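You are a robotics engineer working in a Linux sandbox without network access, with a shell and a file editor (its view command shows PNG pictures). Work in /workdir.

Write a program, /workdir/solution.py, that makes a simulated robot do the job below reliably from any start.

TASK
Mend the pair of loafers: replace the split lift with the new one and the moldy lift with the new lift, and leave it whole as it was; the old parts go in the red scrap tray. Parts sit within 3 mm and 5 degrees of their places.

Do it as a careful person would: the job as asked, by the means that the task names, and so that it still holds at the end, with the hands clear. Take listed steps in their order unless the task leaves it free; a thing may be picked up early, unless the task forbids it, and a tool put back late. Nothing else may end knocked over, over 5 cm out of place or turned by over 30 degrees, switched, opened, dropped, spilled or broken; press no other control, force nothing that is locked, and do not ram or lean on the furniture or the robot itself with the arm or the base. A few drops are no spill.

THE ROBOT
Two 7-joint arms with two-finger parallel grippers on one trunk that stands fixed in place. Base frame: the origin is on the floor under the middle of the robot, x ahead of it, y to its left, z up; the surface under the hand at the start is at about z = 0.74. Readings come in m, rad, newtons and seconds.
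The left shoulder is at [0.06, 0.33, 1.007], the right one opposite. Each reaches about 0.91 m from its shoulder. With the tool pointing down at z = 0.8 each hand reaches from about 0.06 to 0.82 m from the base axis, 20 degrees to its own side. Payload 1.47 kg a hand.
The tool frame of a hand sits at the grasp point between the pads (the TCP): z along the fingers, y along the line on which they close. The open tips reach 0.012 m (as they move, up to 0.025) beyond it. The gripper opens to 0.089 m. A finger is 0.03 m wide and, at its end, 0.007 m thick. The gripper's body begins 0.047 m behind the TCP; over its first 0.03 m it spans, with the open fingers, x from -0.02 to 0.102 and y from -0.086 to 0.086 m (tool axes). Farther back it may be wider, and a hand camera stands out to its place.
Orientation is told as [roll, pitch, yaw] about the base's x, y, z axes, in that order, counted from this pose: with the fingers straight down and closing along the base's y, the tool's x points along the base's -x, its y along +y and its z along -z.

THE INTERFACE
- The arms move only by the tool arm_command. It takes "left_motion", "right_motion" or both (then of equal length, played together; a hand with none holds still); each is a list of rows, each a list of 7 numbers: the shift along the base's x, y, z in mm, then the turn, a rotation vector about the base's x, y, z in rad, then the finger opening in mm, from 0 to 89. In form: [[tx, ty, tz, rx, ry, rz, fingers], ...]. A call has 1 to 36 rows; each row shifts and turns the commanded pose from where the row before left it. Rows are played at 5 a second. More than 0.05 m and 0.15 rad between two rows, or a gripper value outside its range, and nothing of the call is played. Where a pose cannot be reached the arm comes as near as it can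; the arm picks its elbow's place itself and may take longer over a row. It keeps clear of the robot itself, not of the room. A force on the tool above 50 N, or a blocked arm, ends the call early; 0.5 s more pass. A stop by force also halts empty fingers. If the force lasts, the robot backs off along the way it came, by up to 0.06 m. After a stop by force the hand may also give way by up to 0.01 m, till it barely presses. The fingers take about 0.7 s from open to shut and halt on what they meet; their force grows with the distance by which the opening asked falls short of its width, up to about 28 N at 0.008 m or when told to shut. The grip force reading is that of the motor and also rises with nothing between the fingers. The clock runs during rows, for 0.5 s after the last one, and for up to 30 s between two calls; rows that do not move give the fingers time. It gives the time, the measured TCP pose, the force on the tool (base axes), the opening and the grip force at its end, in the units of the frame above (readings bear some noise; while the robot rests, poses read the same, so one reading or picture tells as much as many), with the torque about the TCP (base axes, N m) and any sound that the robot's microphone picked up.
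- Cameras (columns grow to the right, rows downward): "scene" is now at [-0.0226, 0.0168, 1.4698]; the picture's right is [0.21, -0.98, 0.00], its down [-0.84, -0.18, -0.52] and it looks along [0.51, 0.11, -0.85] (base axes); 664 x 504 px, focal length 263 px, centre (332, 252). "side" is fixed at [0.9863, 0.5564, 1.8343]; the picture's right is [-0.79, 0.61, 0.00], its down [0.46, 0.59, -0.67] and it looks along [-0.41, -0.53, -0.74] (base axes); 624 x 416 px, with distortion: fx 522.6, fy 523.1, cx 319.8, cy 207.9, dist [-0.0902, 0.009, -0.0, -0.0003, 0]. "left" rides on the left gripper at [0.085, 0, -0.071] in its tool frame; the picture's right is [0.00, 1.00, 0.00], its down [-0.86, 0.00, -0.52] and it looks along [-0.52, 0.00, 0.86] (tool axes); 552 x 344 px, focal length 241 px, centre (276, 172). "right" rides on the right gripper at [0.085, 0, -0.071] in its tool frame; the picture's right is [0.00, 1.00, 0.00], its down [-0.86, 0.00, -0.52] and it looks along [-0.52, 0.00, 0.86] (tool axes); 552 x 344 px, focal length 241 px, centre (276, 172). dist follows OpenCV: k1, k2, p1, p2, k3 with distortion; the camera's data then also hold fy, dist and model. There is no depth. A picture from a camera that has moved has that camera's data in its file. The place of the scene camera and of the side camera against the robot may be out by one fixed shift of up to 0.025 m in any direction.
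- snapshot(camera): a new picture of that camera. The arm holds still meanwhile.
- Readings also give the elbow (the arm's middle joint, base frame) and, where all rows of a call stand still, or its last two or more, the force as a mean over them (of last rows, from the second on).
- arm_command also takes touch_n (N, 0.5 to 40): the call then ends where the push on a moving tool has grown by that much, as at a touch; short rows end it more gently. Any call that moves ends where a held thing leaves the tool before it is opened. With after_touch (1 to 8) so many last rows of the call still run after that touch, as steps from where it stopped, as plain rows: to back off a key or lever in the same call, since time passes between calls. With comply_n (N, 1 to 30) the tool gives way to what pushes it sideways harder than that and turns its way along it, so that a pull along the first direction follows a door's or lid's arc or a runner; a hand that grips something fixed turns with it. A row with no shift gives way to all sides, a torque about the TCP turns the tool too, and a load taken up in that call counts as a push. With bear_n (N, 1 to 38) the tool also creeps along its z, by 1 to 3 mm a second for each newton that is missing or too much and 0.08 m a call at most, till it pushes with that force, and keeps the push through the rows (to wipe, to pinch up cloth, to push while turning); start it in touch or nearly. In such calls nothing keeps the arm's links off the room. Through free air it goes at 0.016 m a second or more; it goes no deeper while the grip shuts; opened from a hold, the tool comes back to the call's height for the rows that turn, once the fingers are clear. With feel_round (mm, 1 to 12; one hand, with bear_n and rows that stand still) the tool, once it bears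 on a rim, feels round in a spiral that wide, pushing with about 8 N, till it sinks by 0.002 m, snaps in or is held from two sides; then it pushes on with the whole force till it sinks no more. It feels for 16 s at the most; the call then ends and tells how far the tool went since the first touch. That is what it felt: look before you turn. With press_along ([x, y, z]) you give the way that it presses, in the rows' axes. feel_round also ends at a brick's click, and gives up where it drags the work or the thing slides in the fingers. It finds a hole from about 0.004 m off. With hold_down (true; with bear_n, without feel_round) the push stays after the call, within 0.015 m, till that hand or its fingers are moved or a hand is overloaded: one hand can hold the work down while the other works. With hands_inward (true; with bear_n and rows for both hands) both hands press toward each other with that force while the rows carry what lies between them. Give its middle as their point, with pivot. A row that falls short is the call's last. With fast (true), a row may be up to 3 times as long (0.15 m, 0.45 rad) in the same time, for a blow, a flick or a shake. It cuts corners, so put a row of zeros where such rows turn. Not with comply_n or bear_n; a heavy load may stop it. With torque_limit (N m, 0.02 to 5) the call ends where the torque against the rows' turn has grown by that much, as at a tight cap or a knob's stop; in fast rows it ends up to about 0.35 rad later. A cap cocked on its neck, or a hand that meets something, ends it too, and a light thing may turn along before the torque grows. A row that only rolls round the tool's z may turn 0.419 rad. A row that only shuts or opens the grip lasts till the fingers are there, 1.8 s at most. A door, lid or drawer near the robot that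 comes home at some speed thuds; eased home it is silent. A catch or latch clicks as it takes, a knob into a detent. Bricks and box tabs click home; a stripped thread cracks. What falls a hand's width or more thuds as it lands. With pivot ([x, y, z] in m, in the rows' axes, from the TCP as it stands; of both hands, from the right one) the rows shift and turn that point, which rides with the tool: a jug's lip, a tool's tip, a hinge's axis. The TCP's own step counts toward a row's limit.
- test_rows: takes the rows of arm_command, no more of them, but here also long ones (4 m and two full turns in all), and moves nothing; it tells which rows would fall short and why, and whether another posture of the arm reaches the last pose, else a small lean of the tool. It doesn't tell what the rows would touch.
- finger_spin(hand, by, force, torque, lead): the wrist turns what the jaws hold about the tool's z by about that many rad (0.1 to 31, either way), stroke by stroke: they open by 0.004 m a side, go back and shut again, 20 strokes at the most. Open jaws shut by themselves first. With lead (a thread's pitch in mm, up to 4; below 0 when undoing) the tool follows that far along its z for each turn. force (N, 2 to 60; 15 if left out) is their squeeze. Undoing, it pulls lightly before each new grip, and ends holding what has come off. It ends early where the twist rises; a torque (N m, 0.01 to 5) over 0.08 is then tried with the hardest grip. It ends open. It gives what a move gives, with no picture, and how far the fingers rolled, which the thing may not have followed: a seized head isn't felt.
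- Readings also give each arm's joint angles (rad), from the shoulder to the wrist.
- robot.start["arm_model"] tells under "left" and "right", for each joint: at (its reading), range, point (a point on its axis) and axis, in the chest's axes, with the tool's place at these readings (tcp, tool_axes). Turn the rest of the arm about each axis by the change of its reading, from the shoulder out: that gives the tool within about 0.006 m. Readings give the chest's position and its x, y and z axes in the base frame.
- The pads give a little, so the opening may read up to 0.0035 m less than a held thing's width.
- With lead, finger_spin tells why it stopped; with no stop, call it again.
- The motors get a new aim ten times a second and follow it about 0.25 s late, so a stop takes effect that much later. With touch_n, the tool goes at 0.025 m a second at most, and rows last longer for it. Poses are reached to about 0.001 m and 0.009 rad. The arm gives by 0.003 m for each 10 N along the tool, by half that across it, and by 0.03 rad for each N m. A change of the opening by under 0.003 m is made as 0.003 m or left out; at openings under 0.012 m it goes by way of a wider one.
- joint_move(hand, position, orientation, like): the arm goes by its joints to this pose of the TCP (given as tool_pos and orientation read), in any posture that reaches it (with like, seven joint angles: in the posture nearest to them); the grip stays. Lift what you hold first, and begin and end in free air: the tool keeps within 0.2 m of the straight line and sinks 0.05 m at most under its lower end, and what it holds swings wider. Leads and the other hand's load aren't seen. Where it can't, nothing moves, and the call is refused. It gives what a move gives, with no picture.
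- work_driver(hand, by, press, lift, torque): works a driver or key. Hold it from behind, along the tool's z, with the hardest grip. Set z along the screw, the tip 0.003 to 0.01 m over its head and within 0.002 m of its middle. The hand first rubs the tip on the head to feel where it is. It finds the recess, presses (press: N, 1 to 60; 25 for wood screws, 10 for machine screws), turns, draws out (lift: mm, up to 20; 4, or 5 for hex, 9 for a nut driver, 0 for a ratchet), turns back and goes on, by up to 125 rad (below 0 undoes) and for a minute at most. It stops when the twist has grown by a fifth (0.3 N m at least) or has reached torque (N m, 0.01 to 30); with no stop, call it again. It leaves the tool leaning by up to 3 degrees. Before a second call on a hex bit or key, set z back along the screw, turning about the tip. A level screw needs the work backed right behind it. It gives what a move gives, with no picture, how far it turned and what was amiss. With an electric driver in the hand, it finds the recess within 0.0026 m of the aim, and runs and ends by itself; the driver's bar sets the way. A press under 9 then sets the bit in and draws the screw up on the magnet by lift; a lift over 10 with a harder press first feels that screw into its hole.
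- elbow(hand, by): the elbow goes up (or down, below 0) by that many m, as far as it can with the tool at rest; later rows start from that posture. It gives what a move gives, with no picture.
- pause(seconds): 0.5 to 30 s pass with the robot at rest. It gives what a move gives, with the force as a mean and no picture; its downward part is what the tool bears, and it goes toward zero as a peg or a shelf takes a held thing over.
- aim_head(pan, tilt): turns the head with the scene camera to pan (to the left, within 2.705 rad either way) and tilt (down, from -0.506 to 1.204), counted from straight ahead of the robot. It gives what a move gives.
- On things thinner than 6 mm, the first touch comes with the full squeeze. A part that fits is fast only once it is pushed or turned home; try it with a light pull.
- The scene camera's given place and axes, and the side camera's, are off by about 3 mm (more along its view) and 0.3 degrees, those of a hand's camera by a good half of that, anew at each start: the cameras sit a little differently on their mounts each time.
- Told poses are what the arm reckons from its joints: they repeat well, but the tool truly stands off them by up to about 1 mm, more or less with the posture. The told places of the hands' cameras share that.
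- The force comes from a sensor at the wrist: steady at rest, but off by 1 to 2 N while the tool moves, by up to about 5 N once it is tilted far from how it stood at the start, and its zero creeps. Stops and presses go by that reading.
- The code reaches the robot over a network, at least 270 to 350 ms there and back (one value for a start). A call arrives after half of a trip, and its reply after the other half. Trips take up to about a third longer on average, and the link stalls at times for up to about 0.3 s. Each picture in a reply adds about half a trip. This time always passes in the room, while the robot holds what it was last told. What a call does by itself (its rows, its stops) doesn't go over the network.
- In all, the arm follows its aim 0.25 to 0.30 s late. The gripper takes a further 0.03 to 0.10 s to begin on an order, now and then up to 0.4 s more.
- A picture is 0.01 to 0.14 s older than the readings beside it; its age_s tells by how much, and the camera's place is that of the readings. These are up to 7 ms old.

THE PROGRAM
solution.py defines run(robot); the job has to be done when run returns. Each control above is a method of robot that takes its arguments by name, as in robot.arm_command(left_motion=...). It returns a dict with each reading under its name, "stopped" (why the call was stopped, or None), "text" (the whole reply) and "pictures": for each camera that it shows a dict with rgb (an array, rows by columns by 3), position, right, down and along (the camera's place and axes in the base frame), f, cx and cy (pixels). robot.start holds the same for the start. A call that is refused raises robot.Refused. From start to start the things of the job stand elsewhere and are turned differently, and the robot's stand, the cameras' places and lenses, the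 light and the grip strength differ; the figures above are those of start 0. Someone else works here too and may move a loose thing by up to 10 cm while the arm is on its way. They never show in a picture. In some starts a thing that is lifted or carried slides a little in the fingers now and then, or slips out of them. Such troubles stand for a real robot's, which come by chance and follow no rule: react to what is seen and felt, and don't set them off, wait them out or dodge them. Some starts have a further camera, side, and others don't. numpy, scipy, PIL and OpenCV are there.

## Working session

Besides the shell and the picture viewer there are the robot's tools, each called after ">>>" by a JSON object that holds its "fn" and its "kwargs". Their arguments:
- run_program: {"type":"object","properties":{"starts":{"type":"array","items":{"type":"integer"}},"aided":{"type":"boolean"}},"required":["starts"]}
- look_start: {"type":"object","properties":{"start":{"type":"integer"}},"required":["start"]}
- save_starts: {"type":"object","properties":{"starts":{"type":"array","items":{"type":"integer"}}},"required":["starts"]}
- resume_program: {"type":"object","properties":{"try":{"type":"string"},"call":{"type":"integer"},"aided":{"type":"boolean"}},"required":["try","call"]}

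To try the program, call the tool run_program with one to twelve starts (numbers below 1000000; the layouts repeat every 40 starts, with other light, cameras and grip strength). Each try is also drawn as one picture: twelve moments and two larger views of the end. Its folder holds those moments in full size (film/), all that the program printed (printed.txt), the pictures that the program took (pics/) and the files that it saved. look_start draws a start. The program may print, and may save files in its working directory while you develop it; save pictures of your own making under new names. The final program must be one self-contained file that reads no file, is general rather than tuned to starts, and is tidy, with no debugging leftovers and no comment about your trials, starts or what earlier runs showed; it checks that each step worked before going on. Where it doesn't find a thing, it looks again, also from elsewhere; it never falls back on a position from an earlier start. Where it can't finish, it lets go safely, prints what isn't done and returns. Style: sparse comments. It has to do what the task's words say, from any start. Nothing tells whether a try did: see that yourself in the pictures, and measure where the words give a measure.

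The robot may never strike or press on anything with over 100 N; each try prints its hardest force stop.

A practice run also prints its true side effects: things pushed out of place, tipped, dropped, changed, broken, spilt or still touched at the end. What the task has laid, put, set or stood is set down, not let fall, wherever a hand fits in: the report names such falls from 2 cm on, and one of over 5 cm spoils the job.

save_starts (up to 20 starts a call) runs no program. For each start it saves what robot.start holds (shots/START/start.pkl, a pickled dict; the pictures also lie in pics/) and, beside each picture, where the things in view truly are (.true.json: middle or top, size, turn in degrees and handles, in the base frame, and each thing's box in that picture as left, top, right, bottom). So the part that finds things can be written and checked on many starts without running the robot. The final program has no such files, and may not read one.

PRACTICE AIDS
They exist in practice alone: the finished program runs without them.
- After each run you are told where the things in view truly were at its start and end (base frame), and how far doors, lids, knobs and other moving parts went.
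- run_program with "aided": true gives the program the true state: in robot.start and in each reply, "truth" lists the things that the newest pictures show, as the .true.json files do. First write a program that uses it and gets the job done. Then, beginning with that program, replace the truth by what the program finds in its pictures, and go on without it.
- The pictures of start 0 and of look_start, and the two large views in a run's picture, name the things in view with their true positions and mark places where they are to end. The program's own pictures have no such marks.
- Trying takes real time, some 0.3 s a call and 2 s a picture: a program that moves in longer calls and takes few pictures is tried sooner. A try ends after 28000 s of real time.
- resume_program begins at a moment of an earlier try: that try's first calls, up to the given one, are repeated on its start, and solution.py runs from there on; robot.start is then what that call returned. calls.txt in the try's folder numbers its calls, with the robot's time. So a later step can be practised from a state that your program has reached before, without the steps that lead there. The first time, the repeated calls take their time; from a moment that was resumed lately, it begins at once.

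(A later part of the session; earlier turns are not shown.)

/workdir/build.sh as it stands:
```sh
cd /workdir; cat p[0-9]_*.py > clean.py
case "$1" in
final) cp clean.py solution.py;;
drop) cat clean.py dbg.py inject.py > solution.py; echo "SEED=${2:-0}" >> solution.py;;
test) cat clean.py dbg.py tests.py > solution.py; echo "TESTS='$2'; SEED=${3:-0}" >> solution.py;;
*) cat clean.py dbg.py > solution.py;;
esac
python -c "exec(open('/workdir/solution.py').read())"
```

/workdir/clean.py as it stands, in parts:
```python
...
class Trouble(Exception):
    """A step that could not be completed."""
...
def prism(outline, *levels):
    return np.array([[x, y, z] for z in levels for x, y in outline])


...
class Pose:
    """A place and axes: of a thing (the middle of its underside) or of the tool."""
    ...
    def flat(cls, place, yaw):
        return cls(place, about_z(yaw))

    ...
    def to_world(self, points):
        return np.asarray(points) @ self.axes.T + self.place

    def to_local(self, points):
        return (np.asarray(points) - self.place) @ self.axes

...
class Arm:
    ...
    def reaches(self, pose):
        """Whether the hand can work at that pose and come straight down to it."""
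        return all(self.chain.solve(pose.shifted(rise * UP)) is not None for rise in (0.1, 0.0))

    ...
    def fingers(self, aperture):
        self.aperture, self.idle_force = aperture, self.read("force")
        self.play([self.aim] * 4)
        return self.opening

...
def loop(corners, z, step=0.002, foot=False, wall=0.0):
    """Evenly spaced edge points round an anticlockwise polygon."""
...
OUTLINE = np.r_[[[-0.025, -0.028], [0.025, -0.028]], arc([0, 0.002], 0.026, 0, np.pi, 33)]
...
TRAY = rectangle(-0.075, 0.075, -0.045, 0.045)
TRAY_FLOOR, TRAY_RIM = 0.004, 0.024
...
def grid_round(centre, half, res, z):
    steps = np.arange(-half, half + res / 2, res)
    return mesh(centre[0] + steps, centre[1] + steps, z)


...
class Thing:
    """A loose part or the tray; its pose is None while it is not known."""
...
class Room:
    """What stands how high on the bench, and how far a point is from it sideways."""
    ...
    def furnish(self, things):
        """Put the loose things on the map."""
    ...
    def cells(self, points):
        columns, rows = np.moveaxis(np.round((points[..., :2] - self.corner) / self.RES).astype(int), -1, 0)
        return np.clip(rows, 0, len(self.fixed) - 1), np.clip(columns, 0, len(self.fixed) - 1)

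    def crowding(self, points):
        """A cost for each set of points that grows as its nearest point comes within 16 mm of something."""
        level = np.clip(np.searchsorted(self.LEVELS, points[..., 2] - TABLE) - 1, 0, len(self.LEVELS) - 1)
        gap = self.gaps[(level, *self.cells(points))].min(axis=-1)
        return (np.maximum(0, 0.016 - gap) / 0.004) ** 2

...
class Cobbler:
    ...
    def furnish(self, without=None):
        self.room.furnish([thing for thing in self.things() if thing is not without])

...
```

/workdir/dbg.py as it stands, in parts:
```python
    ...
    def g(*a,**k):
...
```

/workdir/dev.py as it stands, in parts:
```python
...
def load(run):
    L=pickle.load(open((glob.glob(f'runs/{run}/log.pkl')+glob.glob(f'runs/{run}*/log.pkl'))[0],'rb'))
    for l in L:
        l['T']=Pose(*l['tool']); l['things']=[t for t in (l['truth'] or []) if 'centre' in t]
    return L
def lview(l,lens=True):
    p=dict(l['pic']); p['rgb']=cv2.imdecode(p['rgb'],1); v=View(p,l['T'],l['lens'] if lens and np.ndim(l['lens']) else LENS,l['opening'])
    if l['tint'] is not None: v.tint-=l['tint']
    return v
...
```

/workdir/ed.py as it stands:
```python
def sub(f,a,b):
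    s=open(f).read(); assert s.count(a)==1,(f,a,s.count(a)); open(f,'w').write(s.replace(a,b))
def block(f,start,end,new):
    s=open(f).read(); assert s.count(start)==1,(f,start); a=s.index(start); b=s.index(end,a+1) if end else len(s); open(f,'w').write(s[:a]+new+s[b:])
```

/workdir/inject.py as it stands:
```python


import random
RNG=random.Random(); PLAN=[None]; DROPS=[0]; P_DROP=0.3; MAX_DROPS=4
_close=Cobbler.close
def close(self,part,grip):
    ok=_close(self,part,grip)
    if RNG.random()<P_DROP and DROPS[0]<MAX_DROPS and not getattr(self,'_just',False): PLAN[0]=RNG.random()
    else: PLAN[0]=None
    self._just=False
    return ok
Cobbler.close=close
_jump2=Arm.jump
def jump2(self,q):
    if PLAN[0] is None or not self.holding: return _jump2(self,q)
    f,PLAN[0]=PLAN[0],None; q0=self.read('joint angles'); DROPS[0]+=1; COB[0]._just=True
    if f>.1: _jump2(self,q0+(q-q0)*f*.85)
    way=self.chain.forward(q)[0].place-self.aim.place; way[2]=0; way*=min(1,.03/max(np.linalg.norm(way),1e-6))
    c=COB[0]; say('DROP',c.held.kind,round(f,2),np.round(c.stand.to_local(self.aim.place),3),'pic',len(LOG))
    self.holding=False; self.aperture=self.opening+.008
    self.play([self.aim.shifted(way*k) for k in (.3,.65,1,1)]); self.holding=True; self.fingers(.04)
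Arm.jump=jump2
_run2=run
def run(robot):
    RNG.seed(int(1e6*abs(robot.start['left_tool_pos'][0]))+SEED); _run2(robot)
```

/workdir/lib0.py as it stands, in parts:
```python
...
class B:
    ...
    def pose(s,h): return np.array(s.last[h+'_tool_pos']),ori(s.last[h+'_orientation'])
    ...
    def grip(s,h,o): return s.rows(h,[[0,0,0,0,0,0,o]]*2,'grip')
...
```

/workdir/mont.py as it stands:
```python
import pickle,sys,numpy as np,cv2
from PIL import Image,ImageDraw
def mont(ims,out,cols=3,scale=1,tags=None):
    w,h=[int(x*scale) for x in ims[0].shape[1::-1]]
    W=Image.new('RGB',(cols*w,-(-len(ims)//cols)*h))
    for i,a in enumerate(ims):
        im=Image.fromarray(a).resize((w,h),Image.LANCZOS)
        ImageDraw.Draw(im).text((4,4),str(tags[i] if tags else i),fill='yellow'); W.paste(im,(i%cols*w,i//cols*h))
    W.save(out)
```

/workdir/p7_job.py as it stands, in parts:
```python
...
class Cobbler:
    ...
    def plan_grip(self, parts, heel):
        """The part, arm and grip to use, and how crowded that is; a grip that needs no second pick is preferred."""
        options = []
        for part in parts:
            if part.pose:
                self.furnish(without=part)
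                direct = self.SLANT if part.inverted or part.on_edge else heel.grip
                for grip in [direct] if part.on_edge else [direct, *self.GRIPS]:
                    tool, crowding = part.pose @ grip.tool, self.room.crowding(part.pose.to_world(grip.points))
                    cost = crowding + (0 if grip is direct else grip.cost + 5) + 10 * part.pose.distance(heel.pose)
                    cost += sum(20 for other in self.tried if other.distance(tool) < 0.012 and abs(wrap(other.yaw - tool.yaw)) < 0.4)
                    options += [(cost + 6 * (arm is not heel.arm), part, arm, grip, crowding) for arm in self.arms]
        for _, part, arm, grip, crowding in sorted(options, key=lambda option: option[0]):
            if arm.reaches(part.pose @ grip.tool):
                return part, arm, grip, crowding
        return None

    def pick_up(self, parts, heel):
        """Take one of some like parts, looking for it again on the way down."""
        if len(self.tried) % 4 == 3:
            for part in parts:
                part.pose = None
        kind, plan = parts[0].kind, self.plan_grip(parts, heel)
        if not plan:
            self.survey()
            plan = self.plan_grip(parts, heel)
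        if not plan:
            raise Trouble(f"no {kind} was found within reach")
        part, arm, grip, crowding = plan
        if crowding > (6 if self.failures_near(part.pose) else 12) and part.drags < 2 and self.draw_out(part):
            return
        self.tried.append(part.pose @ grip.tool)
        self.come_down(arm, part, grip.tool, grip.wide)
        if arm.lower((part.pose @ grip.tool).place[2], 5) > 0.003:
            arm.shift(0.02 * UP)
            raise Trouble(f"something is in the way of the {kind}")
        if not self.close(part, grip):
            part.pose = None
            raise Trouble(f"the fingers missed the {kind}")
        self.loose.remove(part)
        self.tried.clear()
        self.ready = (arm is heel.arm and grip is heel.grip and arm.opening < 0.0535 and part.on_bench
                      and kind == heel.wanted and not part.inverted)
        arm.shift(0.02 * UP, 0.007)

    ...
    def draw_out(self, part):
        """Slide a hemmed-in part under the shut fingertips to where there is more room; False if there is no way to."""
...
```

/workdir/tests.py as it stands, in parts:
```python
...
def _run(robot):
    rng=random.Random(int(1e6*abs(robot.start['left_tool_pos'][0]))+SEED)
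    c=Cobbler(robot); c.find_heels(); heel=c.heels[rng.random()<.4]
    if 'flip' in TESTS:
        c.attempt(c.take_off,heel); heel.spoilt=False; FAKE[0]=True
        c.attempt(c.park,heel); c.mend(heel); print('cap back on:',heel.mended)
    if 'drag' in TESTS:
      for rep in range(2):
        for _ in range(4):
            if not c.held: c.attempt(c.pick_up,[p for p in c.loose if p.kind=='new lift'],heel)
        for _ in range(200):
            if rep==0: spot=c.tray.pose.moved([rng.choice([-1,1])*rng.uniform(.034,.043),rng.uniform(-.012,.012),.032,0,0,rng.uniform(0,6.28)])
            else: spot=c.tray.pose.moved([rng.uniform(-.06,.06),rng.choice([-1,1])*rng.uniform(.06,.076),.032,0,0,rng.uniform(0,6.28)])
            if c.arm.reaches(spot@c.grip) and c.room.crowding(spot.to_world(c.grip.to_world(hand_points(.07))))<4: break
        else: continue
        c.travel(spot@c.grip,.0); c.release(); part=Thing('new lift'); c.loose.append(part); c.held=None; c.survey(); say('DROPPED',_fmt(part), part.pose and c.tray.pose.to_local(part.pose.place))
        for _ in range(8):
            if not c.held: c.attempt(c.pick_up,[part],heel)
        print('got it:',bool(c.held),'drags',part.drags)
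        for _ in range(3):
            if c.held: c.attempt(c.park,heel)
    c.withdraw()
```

```bash
cd /workdir && cat > t.py <<'E'
from dev import *
from PIL import Image
L=load('019_start23'); V=[lview(L[i]) for i in range(36,43)]; l=L[43]
st=Pose(*l['stand']); tray=Thing('tray',Pose(*l['tray'])); part=Thing('new lift',Pose.flat([.439,-.0921,.744],np.radians(-27.8))); other=Thing('new lift',Pose.flat([.5389,.0897,.74],np.radians(-74.3)))
room=Room(st,V,[tray,part,other]); room.furnish([tray,other])
steps = grid_round(np.zeros(2), 0.036, 0.004, 0.0).reshape(-1, 1, 3)
rim = part.pose.to_world(prism(OUTLINE * 0.85, 0.006))
c=np.min([g.cost+room.crowding(part.pose.to_world(g.points)+steps) for g in Cobbler.GRIPS[::5]],axis=0)
b=sum(100*(room.crowding(rim+s*steps)>12) for s in (.5,1.))
np.set_printoptions(linewidth=200); print((c+b).reshape(19,19)[::2,::2].round().astype(int)); print(steps[np.argmin(c+b+60*np.linalg.norm(steps[:,0],axis=1))])
h=np.maximum(room.fixed,room.ground); im=cv2.applyColorMap((np.sqrt(h/.27)*255).astype(np.uint8),cv2.COLORMAP_TURBO)[:,:,::-1].copy()
r,cc=room.cells(rim); im[r,cc]=255
Image.fromarray(np.hstack([cv2.resize(im[::-1][100:380,40:320],(560,560),interpolation=cv2.INTER_NEAREST),cv2.resize(lview(L[43]).rgb.astype(np.uint8),(898,560))])).save('v/a.png')
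E
python t.py
```

```text
[[203 203 102 100   1 205 112 114   7   5]
 [205 102 102   1 204 110 114   7   5   4]
 [202 202   2 204 106 113   7   4   4   3]
 [204 202 203 106 112  20  16   9   5   4]
 [203 203 204 209  20  20  22  16   8   8]
 [204 200 204 209 212  16  22  23  15 114]
 [200 200 200 204 209 216  22 123 123 125]
 [202 200 200 201 205 209 216 122 125 137]
 [207 202 200 202 203 205 211 222 122 244]
 [204 205 202 202 202 204 206 213 232 254]]
[[-0.008 -0.036  0.   ]]
```

View /workdir/v/a.png

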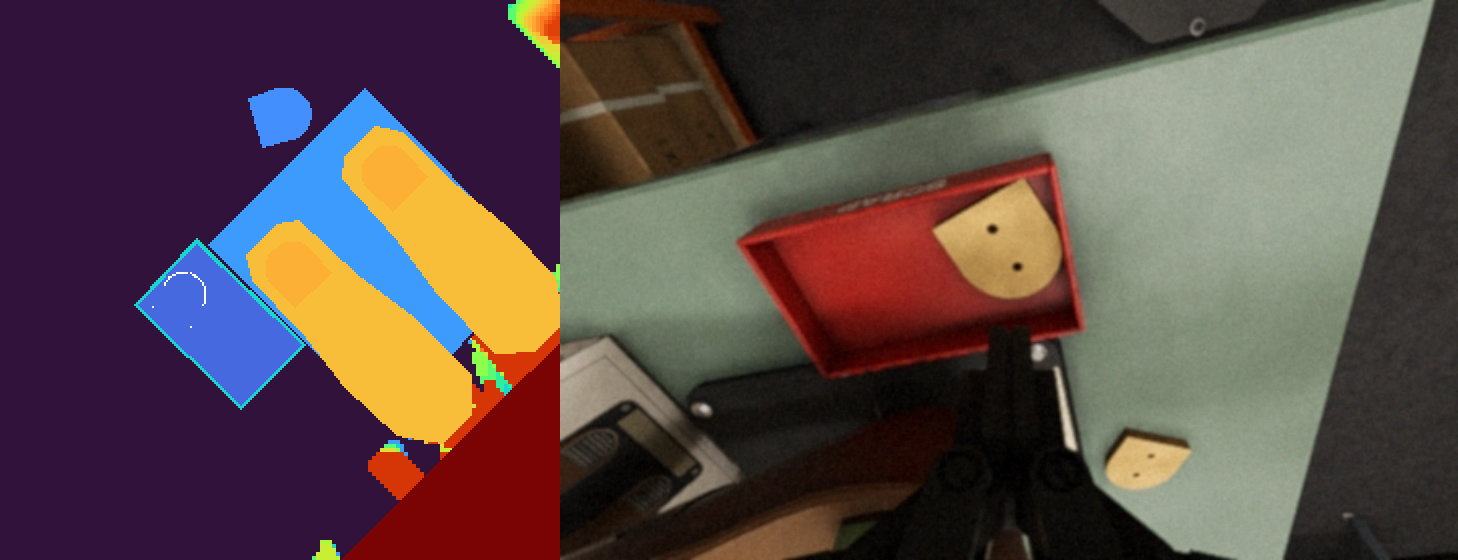

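```bash
cd /workdir && python - <<'E'
from ed import *
f='p7_job.py'
sub(f,"rim = part.pose.to_world(prism(OUTLINE * 0.85, 0.006))","rim = part.pose.to_world(loop(OUTLINE * 0.85, 0.006)[0])")
sub(f,'''                    tool, crowding = part.pose @ grip.tool, self.room.crowding(part.pose.to_world(grip.points))
''','''                    tool, points = part.pose @ grip.tool, part.pose.to_world(grip.points)
                    crowding = self.room.crowding(points) + 100 * self.straddles_tray(points)
''')
sub(f,'''    def pick_up(self''','''    def straddles_tray(self, points):
        """Whether a hand there would have the tray's wall between its fingers."""
        points = np.abs(self.tray.pose.to_local(points))
        inside = np.all(points[points[:, 2] < TRAY_RIM, :2] < TRAY[2] - 0.002, axis=1)
        return inside.any() and not inside.all()

    def pick_up(self''')
sub(f,'''part.drags < 2 and self.draw_out(part):
            return
''','''part.drags < 3 and self.draw_out(part):
            return
        if crowding > 100:
            part.pose = None
            raise Trouble(f"there is no room to grip the {kind}")
''')
sub('tests.py',"if c.arm.reaches(spot@c.grip) and","if (rep==0 or c.room.bare[c.room.cells(spot.place+1.4*(spot.place-c.tray.pose.place)*[1,1,0]/2)]>.5 or c.room.ground[c.room.cells(spot.place)]>0) and c.arm.reaches(spot@c.grip) and")
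E
sh build.sh test "drag" 0
```

```text
(no output)
```

>>> {"fn": "run_program", "kwargs": {"starts": [23,4,13,17], "aided": true}}

```text
start 23: the program ran to its end; ended at 259 s after 137 calls; force stops 0; side effects: none; picture: runs/020_start23/film.png
truly, at the start (base frame, m): new lift middle [0.693, 0.166, 0.744], turned -66.0 degrees; brown lift middle [0.648, 0.028, 0.851], turned -135.0 degrees; new lift middle [0.541, 0.089, 0.744], turned 106.0 degrees; brown lift middle [0.552, -0.068, 0.851], turned -135.0 degrees; black heel cap middle [0.648, 0.028, 0.861], turned -135.0 degrees; black heel cap middle [0.552, -0.068, 0.861], turned -135.0 degrees; split lift middle [0.648, 0.028, 0.842], turned -135.0 degrees; moldy lift middle [0.552, -0.068, 0.842], turned -135.0 degrees; red scrap tray top [0.477, -0.119, 0.744], turned -44.0 degrees; red scrap tray middle [0.477, -0.119, 0.752], turned -44.0 degrees
truly, at the end (base frame, m): new lift middle [0.442, 0.028, 0.744], turned 150.0 degrees; brown lift middle [0.648, 0.028, 0.851], turned -135.0 degrees; new lift middle [0.541, 0.089, 0.744], turned 106.0 degrees; brown lift middle [0.552, -0.068, 0.851], turned -135.0 degrees; black heel cap middle [0.648, 0.028, 0.861], turned -135.0 degrees; black heel cap middle [0.552, -0.068, 0.861], turned -135.0 degrees; split lift middle [0.648, 0.028, 0.842], turned -135.0 degrees; moldy lift middle [0.552, -0.068, 0.842], turned -135.0 degrees; red scrap tray top [0.477, -0.119, 0.744], turned -44.0 degrees; red scrap tray middle [0.477, -0.119, 0.752], turned -44.0 degrees
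got it: True drags 1

start 4: the program ran to its end; ended at 326 s after 167 calls; force stops 0; side effects: none; picture: runs/020_start4/film.png
truly, at the start (base frame, m): new lift middle [0.694, 0.122, 0.744], turned 2.0 degrees; brown lift middle [0.648, 0.028, 0.851], turned -135.0 degrees; new lift middle [0.543, -0.17, 0.744], turned 15.0 degrees; brown lift middle [0.552, -0.068, 0.851], turned -135.0 degrees; black heel cap middle [0.648, 0.028, 0.861], turned -135.0 degrees; black heel cap middle [0.552, -0.068, 0.861], turned -135.0 degrees; split lift middle [0.648, 0.028, 0.842], turned -135.0 degrees; moldy lift middle [0.552, -0.068, 0.842], turned -135.0 degrees; red scrap tray top [0.41, 0.014, 0.744], turned -135.0 degrees; red scrap tray middle [0.41, 0.014, 0.752], turned -135.0 degrees
truly, at the end (base frame, m): new lift middle [0.647, 0.166, 0.744], turned -58.0 degrees; brown lift middle [0.648, 0.028, 0.851], turned -135.0 degrees; new lift middle [0.543, -0.17, 0.744], turned 15.0 degrees; brown lift middle [0.552, -0.068, 0.851], turned -135.0 degrees; black heel cap middle [0.648, 0.028, 0.861], turned -135.0 degrees; black heel cap middle [0.552, -0.068, 0.861], turned -135.0 degrees; split lift middle [0.648, 0.028, 0.842], turned -135.0 degrees; moldy lift middle [0.552, -0.068, 0.842], turned -135.0 degrees; red scrap tray top [0.41, 0.014, 0.744], turned -135.0 degrees; medium post middle [0.792, 0.191, 0.778], turned -135.0 degrees; sign mast middle [0.859, 0.152, 0.834], turned 45.0 degrees; pink baby loafer middle [0.694, 0.276, 0.765], turned -131.0 degrees; short post middle [0.831, 0.23, 0.768], turned -135.0 degrees; sign mast middle [0.905, 0.198, 0.834], turned -135.0 degrees; yellow baby slip-on shoe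 middle [0.749, 0.332, 0.77], turned -133.0 degrees; long post middle [0.87, 0.269, 0.788], turned -135.0 degrees
got it: True drags 1
got it: True drags 0

start 13: the program ran to its end; ended at 316 s after 174 calls; force stops 0; side effects: none; picture: runs/020_start13/film.png
truly, at the start (base frame, m): new lift middle [0.627, -0.003, 0.744], turned 98.0 degrees; brown lift middle [0.578, -0.138, 0.851], turned -180.0 degrees; new lift middle [0.708, -0.217, 0.744], turned 147.0 degrees; brown lift middle [0.442, -0.138, 0.851], turned -180.0 degrees; black heel cap middle [0.578, -0.138, 0.861], turned -180.0 degrees; black heel cap middle [0.442, -0.138, 0.861], turned -180.0 degrees; split lift middle [0.578, -0.138, 0.842], turned -180.0 degrees; moldy lift middle [0.442, -0.138, 0.842], turned -180.0 degrees; red scrap tray top [0.4, 0.02, 0.744], turned -180.0 degrees; red scrap tray middle [0.4, 0.02, 0.752], turned -180.0 degrees; leaflet middle [0.521, -0.454, 0.873], turned -176.0 degrees
truly, at the end (base frame, m): new lift middle [0.68, -0.071, 0.744], turned -106.0 degrees; brown lift middle [0.578, -0.138, 0.851], turned -180.0 degrees; new lift middle [0.708, -0.217, 0.744], turned 147.0 degrees; brown lift middle [0.442, -0.138, 0.851], turned -180.0 degrees; black heel cap middle [0.578, -0.138, 0.861], turned -180.0 degrees; black heel cap middle [0.442, -0.138, 0.861], turned -180.0 degrees; split lift middle [0.578, -0.138, 0.842], turned -180.0 degrees; moldy lift middle [0.442, -0.138, 0.842], turned -180.0 degrees; red scrap tray top [0.4, 0.02, 0.744], turned -180.0 degrees; sign mast middle [0.815, -0.2, 0.834], turned 0.0 degrees; medium post middle [0.795, -0.125, 0.778], turned -180.0 degrees; pink baby loafer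 middle [0.786, 0.005, 0.765], turned -176.0 degrees; sign mast middle [0.88, -0.2, 0.834], turned -180.0 degrees; short post middle [0.85, -0.125, 0.768], turned -180.0 degrees; long post middle [0.905, -0.125, 0.788], turned -180.0 degrees; yellow baby slip-on shoe middle [0.864, 0.005, 0.77], turned -178.0 degrees
got it: True drags 1
got it: True drags 0

start 17: the program ran to its end; ended at 349 s after 207 calls; force stops 0; side effects: none; picture: runs/020_start17/film.png
truly, at the start (base frame, m): new lift middle [0.635, -0.047, 0.744], turned 56.0 degrees; brown lift middle [0.628, -0.188, 0.851], turned -180.0 degrees; new lift middle [0.732, -0.11, 0.744], turned 63.0 degrees; brown lift middle [0.492, -0.188, 0.851], turned -180.0 degrees; black heel cap middle [0.628, -0.188, 0.861], turned -180.0 degrees; black heel cap middle [0.492, -0.188, 0.861], turned -180.0 degrees; split lift middle [0.628, -0.188, 0.842], turned -180.0 degrees; moldy lift middle [0.492, -0.188, 0.842], turned -180.0 degrees; red scrap tray top [0.45, -0.03, 0.744], turned -180.0 degrees; red scrap tray middle [0.45, -0.03, 0.752], turned -180.0 degrees
truly, at the end (base frame, m): new lift middle [0.628, -0.045, 0.744], turned -90.0 degrees; brown lift middle [0.628, -0.188, 0.851], turned -180.0 degrees; new lift middle [0.732, -0.11, 0.744], turned 63.0 degrees; brown lift middle [0.492, -0.188, 0.851], turned -180.0 degrees; black heel cap middle [0.628, -0.188, 0.861], turned -180.0 degrees; black heel cap middle [0.492, -0.188, 0.861], turned -180.0 degrees; split lift middle [0.628, -0.188, 0.842], turned -180.0 degrees; moldy lift middle [0.492, -0.188, 0.842], turned -180.0 degrees; red scrap tray top [0.45, -0.03, 0.744], turned 180.0 degrees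; red scrap tray middle [0.45, -0.03, 0.752], turned 180.0 degrees; pink baby loafer middle [0.836, -0.045, 0.765], turned -176.0 degrees; medium post middle [0.845, -0.175, 0.778], turned -180.0 degrees; sign mast middle [0.865, -0.25, 0.834], turned 0.0 degrees; yellow baby slip-on shoe middle [0.914, -0.045, 0.77], turned -178.0 degrees; short post middle [0.9, -0.175, 0.768], turned -180.0 degrees; sign mast middle [0.93, -0.25, 0.834], turned -180.0 degrees
got it: True drags 1
got it: True drags 1
```

```bash
cd /workdir && sh build.sh drop 1; mkdir -p bak/021; cp p[0-9]_*.py bak/021/
```

```text
(no output)
```

>>> {"fn": "run_program", "kwargs": {"starts": [1,5,6,8,10,11,14,19,23,24,26,27], "aided": true}}

```text
start 1: the program ran to its end; ended at 1297 s after 727 calls; force stops 0; side effects: heel old1 was dropped, not set down; picture: runs/021_start1/film.png
truly, at the start (base frame, m): new lift middle [0.653, -0.001, 0.744], turned 41.0 degrees; brown lift middle [0.578, -0.188, 0.851], turned -180.0 degrees; new lift middle [0.541, -0.081, 0.744], turned 28.0 degrees; brown lift middle [0.442, -0.188, 0.851], turned -180.0 degrees; black heel cap middle [0.578, -0.188, 0.861], turned -180.0 degrees; black heel cap middle [0.442, -0.188, 0.861], turned -180.0 degrees; split lift middle [0.578, -0.188, 0.842], turned -180.0 degrees; moldy lift middle [0.442, -0.188, 0.842], turned -180.0 degrees; red scrap tray top [0.4, -0.03, 0.744], turned -180.0 degrees; red scrap tray middle [0.4, -0.03, 0.752], turned -180.0 degrees; leaflet middle [0.547, -0.475, 0.873], turned -174.0 degrees
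truly, at the end (base frame, m): new lift middle [0.578, -0.188, 0.842], turned -180.0 degrees; brown lift middle [0.579, -0.187, 0.851], turned -180.0 degrees; new lift middle [0.442, -0.188, 0.842], turned 180.0 degrees; brown lift middle [0.442, -0.188, 0.851], turned 180.0 degrees; black heel cap middle [0.578, -0.188, 0.861], turned 180.0 degrees; black heel cap middle [0.442, -0.188, 0.861], turned -180.0 degrees; split lift middle [0.375, -0.027, 0.748], turned 179.0 degrees; moldy lift middle [0.432, -0.029, 0.748], turned 99.0 degrees; red scrap tray top [0.402, -0.029, 0.744], turned 179.0 degrees; red scrap tray middle [0.402, -0.029, 0.752], turned 179.0 degrees; leaflet middle [0.547, -0.475, 0.873], turned -174.0 degrees; sign mast middle [0.815, -0.25, 0.834], turned 0.0 degrees; medium post middle [0.795, -0.174, 0.778], turned -174.0 degrees
Setback: a part slipped out of the right hand.
Setback: the heel cap is not where it was.
Setback: the heel cap is not where it was.
Setback: the heel cap is not where it was.
Setback: the heel cap is not where it was.
Setback: the heel cap is not where it was.
Setback: the heel cap is not where it was.
Setback: a part slipped out of the right hand.
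Setback: a part slipped out of the left hand.
Setback: a part slipped out of the left hand.
Both loafers are mended and the old lifts are in the tray.

start 5: the program ran to its end; ended at 665 s after 379 calls; force stops 0; side effects: none; picture: runs/021_start5/film.png
truly, at the start (base frame, m): new lift middle [0.706, -0.029, 0.744], turned 72.0 degrees; brown lift middle [0.578, -0.188, 0.851], turned -180.0 degrees; new lift middle [0.718, -0.197, 0.744], turned 176.0 degrees; brown lift middle [0.442, -0.188, 0.851], turned -180.0 degrees; black heel cap middle [0.578, -0.188, 0.861], turned -180.0 degrees; black heel cap middle [0.442, -0.188, 0.861], turned -180.0 degrees; split lift middle [0.578, -0.188, 0.842], turned -180.0 degrees; moldy lift middle [0.442, -0.188, 0.842], turned -180.0 degrees; red scrap tray top [0.482, -0.027, 0.744], turned 178.0 degrees; red scrap tray middle [0.482, -0.027, 0.752], turned 178.0 degrees; leaflet middle [0.548, -0.5, 0.873], turned -174.0 degrees
truly, at the end (base frame, m): new lift middle [0.578, -0.188, 0.842], turned -180.0 degrees; brown lift middle [0.578, -0.187, 0.851], turned -180.0 degrees; new lift middle [0.443, -0.188, 0.842], turned -180.0 degrees; brown lift middle [0.443, -0.188, 0.851], turned 180.0 degrees; black heel cap middle [0.578, -0.188, 0.861], turned 180.0 degrees; black heel cap middle [0.442, -0.188, 0.861], turned 179.0 degrees; split lift middle [0.458, -0.026, 0.748], turned 178.0 degrees; moldy lift middle [0.515, -0.031, 0.748], turned -2.0 degrees; red scrap tray top [0.485, -0.027, 0.744], turned 178.0 degrees; red scrap tray middle [0.485, -0.027, 0.752], turned 178.0 degrees; leaflet middle [0.548, -0.5, 0.873], turned -174.0 degrees; sign mast middle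 [0.815, -0.25, 0.834], turned 0.0 degrees; medium post middle [0.795, -0.175, 0.778], turned -180.0 degrees
Setback: a part slipped out of the right hand.
Setback: the brown lift is not where it was.
Both loafers are mended and the old lifts are in the tray.

start 6: the program ran to its end; ended at 786 s after 443 calls; force stops 0; side effects: none; picture: runs/021_start6/film.png
truly, at the start (base frame, m): new lift middle [0.639, 0.074, 0.744], turned 145.0 degrees; brown lift middle [0.528, -0.088, 0.851], turned 180.0 degrees; new lift middle [0.482, 0.063, 0.744], turned -153.0 degrees; brown lift middle [0.392, -0.088, 0.851], turned 180.0 degrees; black heel cap middle [0.528, -0.088, 0.861], turned 180.0 degrees; black heel cap middle [0.392, -0.088, 0.861], turned 180.0 degrees; split lift middle [0.528, -0.088, 0.842], turned 180.0 degrees; moldy lift middle [0.392, -0.088, 0.842], turned 180.0 degrees; red scrap tray top [0.35, 0.07, 0.744], turned -180.0 degrees; red scrap tray middle [0.35, 0.07, 0.752], turned -180.0 degrees; leaflet middle [0.529, -0.386, 0.873], turned -175.0 degrees
truly, at the end (base frame, m): new lift middle [0.635, 0.079, 0.744], turned 148.0 degrees; brown lift middle [0.528, -0.088, 0.851], turned -180.0 degrees; new lift middle [0.528, -0.088, 0.842], turned -180.0 degrees; brown lift middle [0.392, -0.088, 0.851], turned 180.0 degrees; black heel cap middle [0.71, 0.069, 0.76], turned 48.0 degrees; black heel cap middle [0.392, -0.088, 0.861], turned 180.0 degrees; split lift middle [0.377, 0.068, 0.748], turned 179.0 degrees; moldy lift middle [0.392, -0.088, 0.842], turned 180.0 degrees; red scrap tray top [0.35, 0.07, 0.744], turned 180.0 degrees; pink baby loafer middle [0.744, 0.053, 0.765], turned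 -172.0 degrees; yellow baby slip-on shoe middle [0.814, 0.055, 0.77], turned -178.0 degrees; medium post middle [0.745, -0.075, 0.778], turned -180.0 degrees; sign mast middle [0.765, -0.15, 0.834], turned 0.0 degrees; short post middle [0.8, -0.075, 0.768], turned -180.0 degrees; long post middle [0.855, -0.075, 0.788], turned -180.0 degrees; sign mast middle [0.83, -0.15, 0.834], turned -180.0 degrees
Setback: a part slipped out of the left hand.
Setback: the heel cap is not where it was.
Setback: the heel cap is not where it was.
Setback: the heel cap is not where it was.
Setback: the heel cap is not where it was.
Setback: the heel cap is not where it was.
Setback: the heel cap is not where it was.
Setback: the heel cap is not where it was.
Setback: the heel cap is not where it was.
Setback: the heel cap is not where it was.
Setback: the heel cap is not where it was.
Setback: something is in the way of the heel cap.
Setback: the heel cap is not where it was.
Setback: the heel cap is not where it was.
Setback: the heel cap is not where it was.
Not done: the heel with the split lift is not mended; the heel with the moldy lift is not mended; the moldy lift was not set down in the tray.

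start 8: the program ran to its end; ended at 749 s after 415 calls; force stops 0; side effects: none; picture: runs/021_start8/film.png
truly, at the start (base frame, m): new lift middle [0.716, 0.034, 0.744], turned 3.0 degrees; brown lift middle [0.578, -0.038, 0.851], turned -180.0 degrees; new lift middle [0.634, 0.098, 0.744], turned -19.0 degrees; brown lift middle [0.442, -0.038, 0.851], turned -180.0 degrees; black heel cap middle [0.578, -0.038, 0.861], turned -180.0 degrees; black heel cap middle [0.442, -0.038, 0.861], turned -180.0 degrees; split lift middle [0.578, -0.038, 0.842], turned -180.0 degrees; moldy lift middle [0.442, -0.038, 0.842], turned -180.0 degrees; red scrap tray top [0.446, 0.11, 0.744], turned 14.0 degrees; leaflet middle [0.513, -0.361, 0.873], turned 177.0 degrees; red scrap tray middle [0.446, 0.11, 0.752], turned 14.0 degrees
truly, at the end (base frame, m): new lift middle [0.578, -0.038, 0.842], turned -179.0 degrees; brown lift middle [0.578, -0.038, 0.851], turned 180.0 degrees; new lift middle [0.442, -0.038, 0.842], turned -179.0 degrees; brown lift middle [0.442, -0.038, 0.851], turned -180.0 degrees; black heel cap middle [0.578, -0.038, 0.861], turned 179.0 degrees; black heel cap middle [0.442, -0.038, 0.861], turned 179.0 degrees; split lift middle [0.467, 0.114, 0.748], turned -166.0 degrees; moldy lift middle [0.411, 0.105, 0.748], turned -166.0 degrees; red scrap tray top [0.442, 0.109, 0.744], turned 14.0 degrees; red scrap tray middle [0.442, 0.109, 0.752], turned 14.0 degrees; leaflet middle [0.513, -0.361, 0.873], turned 177.0 degrees; sign mast middle [0.815, -0.1, 0.834], turned 0.0 degrees; medium post middle [0.795, -0.025, 0.778], turned -180.0 degrees
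Setback: the new lift is not where it was.
Setback: a part slipped out of the left hand.
Setback: a part slipped out of the left hand.
Setback: a part slipped out of the left hand.
Both loafers are mended and the old lifts are in the tray.

start 10: the program ran to its end; ended at 957 s after 548 calls; force stops 0; side effects: none; picture: runs/021_start10/film.png
truly, at the start (base frame, m): new lift middle [0.625, 0.013, 0.744], turned -146.0 degrees; brown lift middle [0.528, -0.088, 0.851], turned -180.0 degrees; new lift middle [0.524, 0.034, 0.744], turned -15.0 degrees; brown lift middle [0.392, -0.088, 0.851], turned -180.0 degrees; black heel cap middle [0.528, -0.088, 0.861], turned -180.0 degrees; black heel cap middle [0.392, -0.088, 0.861], turned -180.0 degrees; split lift middle [0.528, -0.088, 0.842], turned -180.0 degrees; moldy lift middle [0.392, -0.088, 0.842], turned -180.0 degrees; red scrap tray top [0.35, 0.07, 0.744], turned -180.0 degrees; leaflet middle [0.459, -0.414, 0.873], turned 180.0 degrees; red scrap tray middle [0.35, 0.07, 0.752], turned -180.0 degrees; sign mast middle [0.765, -0.15, 0.834], turned 0.0 degrees; medium post middle [0.745, -0.075, 0.778], turned -180.0 degrees
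truly, at the end (base frame, m): 
Setback: a part slipped out of the left hand.
Setback: a part slipped out of the left hand.
Setback: a part slipped out of the left hand.
Setback: a part slipped out of the left hand.
Both loafers are mended and the old lifts are in the tray.

start 11: the program ran to its end; ended at 744 s after 452 calls; force stops 1, the hardest at 63 N; side effects: none; picture: runs/021_start11/film.png
truly, at the start (base frame, m): new lift middle [0.638, 0.114, 0.744], turned 136.0 degrees; brown lift middle [0.528, -0.038, 0.851], turned -180.0 degrees; new lift middle [0.487, 0.104, 0.744], turned 80.0 degrees; brown lift middle [0.392, -0.038, 0.851], turned -180.0 degrees; black heel cap middle [0.528, -0.038, 0.861], turned -180.0 degrees; black heel cap middle [0.392, -0.038, 0.861], turned -180.0 degrees; split lift middle [0.528, -0.038, 0.842], turned -180.0 degrees; moldy lift middle [0.392, -0.038, 0.842], turned -180.0 degrees; red scrap tray top [0.35, 0.12, 0.744], turned -180.0 degrees; leaflet middle [0.526, -0.355, 0.873], turned -176.0 degrees; red scrap tray middle [0.35, 0.12, 0.752], turned -180.0 degrees
truly, at the end (base frame, m): new lift middle [0.637, 0.129, 0.744], turned 150.0 degrees; brown lift middle [0.528, -0.038, 0.851], turned 180.0 degrees; brown lift middle [0.392, -0.038, 0.851], turned -180.0 degrees; black heel cap middle [0.59, 0.052, 0.752], turned 171.0 degrees; black heel cap middle [0.392, -0.038, 0.861], turned -180.0 degrees; split lift middle [0.325, 0.116, 0.748], turned -180.0 degrees; moldy lift middle [0.392, -0.038, 0.842], turned -180.0 degrees; red scrap tray top [0.35, 0.12, 0.744], turned -180.0 degrees; red scrap tray middle [0.35, 0.12, 0.752], turned -180.0 degrees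; leaflet middle [0.526, -0.355, 0.873], turned -176.0 degrees
Setback: a part slipped out of the left hand.
Setback: a part slipped out of the left hand.
Setback: something is in the way of the split lift.
Setback: a part slipped out of the left hand.
Setback: the left arm stopped on its way: stopped (left hand): the force on the tool passed its limit at 63 N (the readings are from after the stop); the commanded pose is now the measured one.
Setback: a part slipped out of the left hand.
Setback: the heel cap is not where it was.
Setback: the left arm stopped on its way: out of reach.
Setback: the left arm stopped on its way: out of reach.
Setback: the left arm stopped on its way: out of reach.
Setback: the left arm stopped on its way: out of reach.
Setback: the left arm stopped on its way: out of reach.
Setback: the left arm stopped on its way: out of reach.
Setback: the left arm stopped on its way: out of reach.
Setback: the left arm stopped on its way: out of reach.
Not done: the heel with the split lift is not mended; the heel with the moldy lift is not mended; the moldy lift was not set down in the tray.

start 14: the program ran to its end; ended at 479 s after 265 calls; force stops 0; side effects: heel old0 was dropped, not set down; picture: runs/021_start14/film.png
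truly, at the start (base frame, m): new lift middle [0.64, 0.111, 0.744], turned 104.0 degrees; brown lift middle [0.528, -0.038, 0.851], turned -180.0 degrees; new lift middle [0.611, -0.051, 0.744], turned -29.0 degrees; brown lift middle [0.392, -0.038, 0.851], turned -180.0 degrees; black heel cap middle [0.528, -0.038, 0.861], turned -180.0 degrees; black heel cap middle [0.392, -0.038, 0.861], turned -180.0 degrees; split lift middle [0.528, -0.038, 0.842], turned -180.0 degrees; moldy lift middle [0.392, -0.038, 0.842], turned -180.0 degrees; red scrap tray top [0.471, 0.112, 0.744], turned 164.0 degrees; red scrap tray middle [0.471, 0.112, 0.752], turned 164.0 degrees; leaflet middle [0.594, -0.346, 0.873], turned -176.0 degrees
truly, at the end (base frame, m): new lift middle [0.528, -0.038, 0.842], turned 180.0 degrees; brown lift middle [0.43, 0.052, 0.753], turned -157.0 degrees; new lift middle [0.611, -0.051, 0.744], turned -29.0 degrees; brown lift middle [0.392, -0.038, 0.851], turned -180.0 degrees; black heel cap middle [0.641, 0.027, 0.745], turned -180.0 degrees; black heel cap middle [0.392, -0.038, 0.861], turned -180.0 degrees; split lift middle [0.498, 0.11, 0.748], turned 164.0 degrees; moldy lift middle [0.392, -0.038, 0.842], turned -180.0 degrees; red scrap tray top [0.472, 0.115, 0.744], turned 163.0 degrees; red scrap tray middle [0.472, 0.115, 0.752], turned 163.0 degrees
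Setback: a part slipped out of the left hand.
Setback: the fingers missed the brown lift.
Setback: a part slipped out of the left hand.
Setback: the brown lift is not where it was.
Setback: the brown lift is not where it was.
Setback: the brown lift is not where it was.
Setback: the brown lift is not where it was.
Setback: the brown lift is not where it was.
Setback: the left arm stopped on its way: out of reach.
Setback: the left arm stopped on its way: out of reach.
Setback: the left arm stopped on its way: out of reach.
Setback: the left arm stopped on its way: out of reach.
Setback: the left arm stopped on its way: out of reach.
Setback: the left arm stopped on its way: out of reach.
Setback: the left arm stopped on its way: out of reach.
Setback: the left arm stopped on its way: out of reach.
Not done: the heel with the split lift is not mended; the heel with the moldy lift is not mended; the moldy lift was not set down in the tray.

start 19: the program ran to its end; ended at 946 s after 524 calls; force stops 0; side effects: none; picture: runs/021_start19/film.png
truly, at the start (base frame, m): new lift middle [0.674, 0.106, 0.744], turned 161.0 degrees; brown lift middle [0.578, -0.038, 0.851], turned -180.0 degrees; new lift middle [0.555, 0.079, 0.744], turned -13.0 degrees; brown lift middle [0.442, -0.038, 0.851], turned -180.0 degrees; black heel cap middle [0.578, -0.038, 0.861], turned -180.0 degrees; black heel cap middle [0.442, -0.038, 0.861], turned -180.0 degrees; split lift middle [0.578, -0.038, 0.842], turned -180.0 degrees; moldy lift middle [0.442, -0.038, 0.842], turned -180.0 degrees; red scrap tray top [0.4, 0.12, 0.744], turned -180.0 degrees; red scrap tray middle [0.4, 0.12, 0.752], turned -180.0 degrees; leaflet middle [0.608, -0.37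, 0.873], turned -179.0 degrees
truly, at the end (base frame, m): new lift middle [0.578, -0.038, 0.842], turned -180.0 degrees; brown lift middle [0.578, -0.038, 0.851], turned -180.0 degrees; new lift middle [0.442, -0.038, 0.842], turned -180.0 degrees; brown lift middle [0.442, -0.038, 0.851], turned -180.0 degrees; black heel cap middle [0.578, -0.038, 0.861], turned 179.0 degrees; black heel cap middle [0.442, -0.038, 0.861], turned 180.0 degrees; split lift middle [0.377, 0.123, 0.748], turned -180.0 degrees; moldy lift middle [0.434, 0.118, 0.748], turned -179.0 degrees; red scrap tray top [0.403, 0.12, 0.744], turned -180.0 degrees; red scrap tray middle [0.403, 0.12, 0.752], turned -180.0 degrees; leaflet middle [0.608, -0.37, 0.873], turned -179.0 degrees; sign mast middle [0.815, -0.1, 0.834], turned 0.0 degrees; medium post middle [0.795, -0.025, 0.778], turned -180.0 degrees
Setback: a part slipped out of the left hand.
Setback: a part slipped out of the left hand.
Setback: a part slipped out of the left hand.
Setback: a part slipped out of the left hand.
Both loafers are mended and the old lifts are in the tray.

start 23: the program ran to its end; ended at 981 s after 538 calls; force stops 0; side effects: none; picture: runs/021_start23/film.png
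truly, at the start (base frame, m): new lift middle [0.693, 0.166, 0.744], turned -66.0 degrees; brown lift middle [0.648, 0.028, 0.851], turned -135.0 degrees; new lift middle [0.541, 0.089, 0.744], turned 106.0 degrees; brown lift middle [0.552, -0.068, 0.851], turned -135.0 degrees; black heel cap middle [0.648, 0.028, 0.861], turned -135.0 degrees; black heel cap middle [0.552, -0.068, 0.861], turned -135.0 degrees; split lift middle [0.648, 0.028, 0.842], turned -135.0 degrees; moldy lift middle [0.552, -0.068, 0.842], turned -135.0 degrees; red scrap tray top [0.477, -0.119, 0.744], turned -44.0 degrees; red scrap tray middle [0.477, -0.119, 0.752], turned -44.0 degrees
truly, at the end (base frame, m): new lift middle [0.699, 0.169, 0.744], turned -65.0 degrees; brown lift middle [0.648, 0.028, 0.851], turned -135.0 degrees; new lift middle [0.648, 0.028, 0.842], turned -135.0 degrees; brown lift middle [0.552, -0.068, 0.851], turned -135.0 degrees; black heel cap middle [0.679, 0.258, 0.766], turned -93.0 degrees; black heel cap middle [0.552, -0.068, 0.861], turned -135.0 degrees; split lift middle [0.46, -0.102, 0.748], turned 136.0 degrees; moldy lift middle [0.552, -0.068, 0.842], turned -135.0 degrees; red scrap tray top [0.477, -0.119, 0.744], turned -44.0 degrees; pink baby loafer middle [0.701, 0.297, 0.765], turned -141.0 degrees; medium post middle [0.792, 0.191, 0.778], turned -135.0 degrees; yellow baby slip-on shoe middle [0.749, 0.332, 0.77], turned -133.0 degrees; sign mast middle [0.859, 0.152, 0.834], turned 45.0 degrees; short post middle [0.831, 0.23, 0.768], turned -135.0 degrees; sign mast middle [0.905, 0.198, 0.834], turned -135.0 degrees; long post middle [0.87, 0.269, 0.788], turned -135.0 degrees
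Setback: a part slipped out of the left hand.
Setback: a part slipped out of the left hand.
Setback: a part slipped out of the left hand.
Setback: the heel cap is not where it was.
Setback: the heel cap is not where it was.
Setback: the heel cap is not where it was.
Setback: the heel cap is not where it was.
Setback: the heel cap is not where it was.
Setback: the heel cap is not where it was.
Setback: the heel cap is not where it was.
Setback: the heel cap is not where it was.
Setback: the heel cap is not where it was.
Setback: the heel cap is not where it was.
Setback: something is in the way of the heel cap.
Setback: the heel cap is not where it was.
Not done: the heel with the split lift is not mended; the heel with the moldy lift is not mended; the moldy lift was not set down in the tray.

start 24: the program ran to its end; ended at 1189 s after 624 calls; force stops 0; side effects: none; picture: runs/021_start24/film.png
truly, at the start (base frame, m): new lift middle [0.645, 0.017, 0.744], turned -105.0 degrees; brown lift middle [0.528, -0.038, 0.851], turned 180.0 degrees; new lift middle [0.573, 0.104, 0.744], turned 88.0 degrees; brown lift middle [0.392, -0.038, 0.851], turned 180.0 degrees; black heel cap middle [0.528, -0.038, 0.861], turned 180.0 degrees; black heel cap middle [0.392, -0.038, 0.861], turned 180.0 degrees; split lift middle [0.528, -0.038, 0.842], turned 180.0 degrees; moldy lift middle [0.392, -0.038, 0.842], turned 180.0 degrees; red scrap tray top [0.35, 0.12, 0.744], turned -180.0 degrees; leaflet middle [0.477, -0.337, 0.873], turned -179.0 degrees; red scrap tray middle [0.35, 0.12, 0.752], turned -180.0 degrees; sign mast middle [0.765, -0.1, 0.834], turned 0.0 degrees; medium post middle [0.745, -0.025, 0.778], turned -180.0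 degrees
truly, at the end (base frame, m): new lift middle [0.645, 0.017, 0.744], turned -105.0 degrees; brown lift middle [0.528, -0.038, 0.851], turned -180.0 degrees; new lift middle [0.528, -0.038, 0.842], turned 180.0 degrees; brown lift middle [0.392, -0.038, 0.851], turned 180.0 degrees; black heel cap middle [0.474, 0.157, 0.768], turned -74.0 degrees; black heel cap middle [0.392, -0.038, 0.861], turned 180.0 degrees; split lift middle [0.376, 0.122, 0.748], turned -179.0 degrees; moldy lift middle [0.392, -0.038, 0.842], turned 180.0 degrees; red scrap tray top [0.35, 0.12, 0.744], turned 180.0 degrees; leaflet middle [0.477, -0.337, 0.873], turned -179.0 degrees; red scrap tray middle [0.35, 0.12, 0.752], turned 180.0 degrees
Setback: a part slipped out of the left hand.
Setback: a part slipped out of the left hand.
Setback: there is no room to grip the heel cap.
Setback: there is no room to grip the heel cap.
Setback: there is no room to grip the heel cap.
Setback: there is no room to grip the heel cap.
Setback: the heel cap is not where it was.
Setback: the heel cap is not where it was.
Setback: there is no room to grip the heel cap.
Setback: there is no room to grip the heel cap.
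Setback: there is no room to grip the heel cap.
Setback: there is no room to grip the heel cap.
Setback: there is no room to grip the heel cap.
Setback: there is no room to grip the heel cap.
Setback: there is no room to grip the heel cap.
Not done: the heel with the split lift is not mended; the heel with the moldy lift is not mended; the moldy lift was not set down in the tray.

start 26: the program ran to its end; ended at 1429 s after 760 calls; force stops 0; side effects: heel cap0 on the floor; picture: runs/021_start26/film.png
truly, at the start (base frame, m): new lift middle [0.76, -0.021, 0.744], turned 6.0 degrees; brown lift middle [0.628, -0.088, 0.851], turned -180.0 degrees; new lift middle [0.412, -0.185, 0.744], turned -56.0 degrees; brown lift middle [0.492, -0.088, 0.851], turned -180.0 degrees; black heel cap middle [0.628, -0.088, 0.861], turned -180.0 degrees; black heel cap middle [0.492, -0.088, 0.861], turned -180.0 degrees; split lift middle [0.628, -0.088, 0.842], turned -180.0 degrees; moldy lift middle [0.492, -0.088, 0.842], turned -180.0 degrees; red scrap tray top [0.45, 0.07, 0.744], turned -180.0 degrees; red scrap tray middle [0.45, 0.07, 0.752], turned -180.0 degrees; leaflet middle [0.634, -0.369, 0.873], turned 179.0 degrees
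truly, at the end (base frame, m): new lift middle [0.628, -0.088, 0.842], turned 179.0 degrees; brown lift middle [0.628, -0.088, 0.851], turned 180.0 degrees; new lift middle [0.412, -0.185, 0.744], turned -56.0 degrees; brown lift middle [0.492, -0.088, 0.851], turned -180.0 degrees; black heel cap middle [1.103, -0.245, 0.005], turned 137.0 degrees; black heel cap middle [0.492, -0.088, 0.861], turned -180.0 degrees; split lift middle [0.424, 0.074, 0.748], turned 180.0 degrees; moldy lift middle [0.492, -0.088, 0.842], turned -180.0 degrees; red scrap tray top [0.45, 0.07, 0.744], turned -180.0 degrees; leaflet middle [0.634, -0.369, 0.873], turned 179.0 degrees
Setback: a part slipped out of the right hand.
Setback: a part slipped out of the left hand.
Setback: no heel cap was found within reach.
Setback: no heel cap was found within reach.
Setback: no heel cap was found within reach.
Setback: no heel cap was found within reach.
Setback: no heel cap was found within reach.
Setback: no heel cap was found within reach.
Setback: no heel cap was found within reach.
Setback: no heel cap was found within reach.
Setback: no heel cap was found within reach.
Setback: no heel cap was found within reach.
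Setback: no heel cap was found within reach.
Setback: no heel cap was found within reach.
Setback: no heel cap was found within reach.
Not done: the heel with the split lift is not mended; the heel with the moldy lift is not mended; the moldy lift was not set down in the tray.

start 27: the program ran to its end; ended at 510 s after 287 calls; force stops 0; side effects: none; picture: runs/021_start27/film.png
truly, at the start (base frame, m): new lift middle [0.638, -0.084, 0.744], turned 135.0 degrees; brown lift middle [0.528, -0.038, 0.851], turned -180.0 degrees; new lift middle [0.569, 0.137, 0.744], turned 13.0 degrees; brown lift middle [0.392, -0.038, 0.851], turned -180.0 degrees; black heel cap middle [0.528, -0.038, 0.861], turned -180.0 degrees; black heel cap middle [0.392, -0.038, 0.861], turned -180.0 degrees; split lift middle [0.528, -0.038, 0.842], turned -180.0 degrees; moldy lift middle [0.392, -0.038, 0.842], turned -180.0 degrees; red scrap tray top [0.35, 0.12, 0.744], turned -180.0 degrees; leaflet middle [0.506, -0.324, 0.873], turned -171.0 degrees; red scrap tray middle [0.35, 0.12, 0.752], turned -180.0 degrees; sign mast middle [0.765, -0.1, 0.834], turned 0.0 degrees
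truly, at the end (base frame, m): new lift middle [0.638, -0.084, 0.744], turned 135.0 degrees; brown lift middle [0.528, -0.038, 0.851], turned 180.0 degrees; new lift middle [0.528, -0.038, 0.842], turned 179.0 degrees; brown lift middle [0.392, -0.038, 0.851], turned -180.0 degrees; black heel cap middle [0.53, 0.046, 0.755], turned 57.0 degrees; black heel cap middle [0.392, -0.038, 0.861], turned -180.0 degrees; split lift middle [0.377, 0.123, 0.748], turned -178.0 degrees; moldy lift middle [0.392, -0.038, 0.842], turned -180.0 degrees; red scrap tray top [0.35, 0.12, 0.744], turned -180.0 degrees; leaflet middle [0.506, -0.324, 0.873], turned -171.0 degrees; red scrap tray middle [0.35, 0.12, 0.752], turned -180.0 degrees
Setback: a part slipped out of the left hand.
Setback: a part slipped out of the left hand.
Setback: a part slipped out of the left hand.
Setback: the heel cap is not where it was.
Setback: the heel cap is not where it was.
Setback: the left arm stopped on its way: out of reach.
Setback: the left arm stopped on its way: out of reach.
Setback: the left arm stopped on its way: out of reach.
Setback: the left arm stopped on its way: out of reach.
Setback: the left arm stopped on its way: out of reach.
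Setback: the left arm stopped on its way: out of reach.
Setback: the left arm stopped on its way: out of reach.
Setback: the left arm stopped on its way: out of reach.
Setback: the left arm stopped on its way: out of reach.
Setback: the left arm stopped on its way: out of reach.
Setback: the left arm stopped on its way: out of reach.
Not done: the heel with the split lift is not mended; the heel with the moldy lift is not mended; the moldy lift was not set down in the tray.
```

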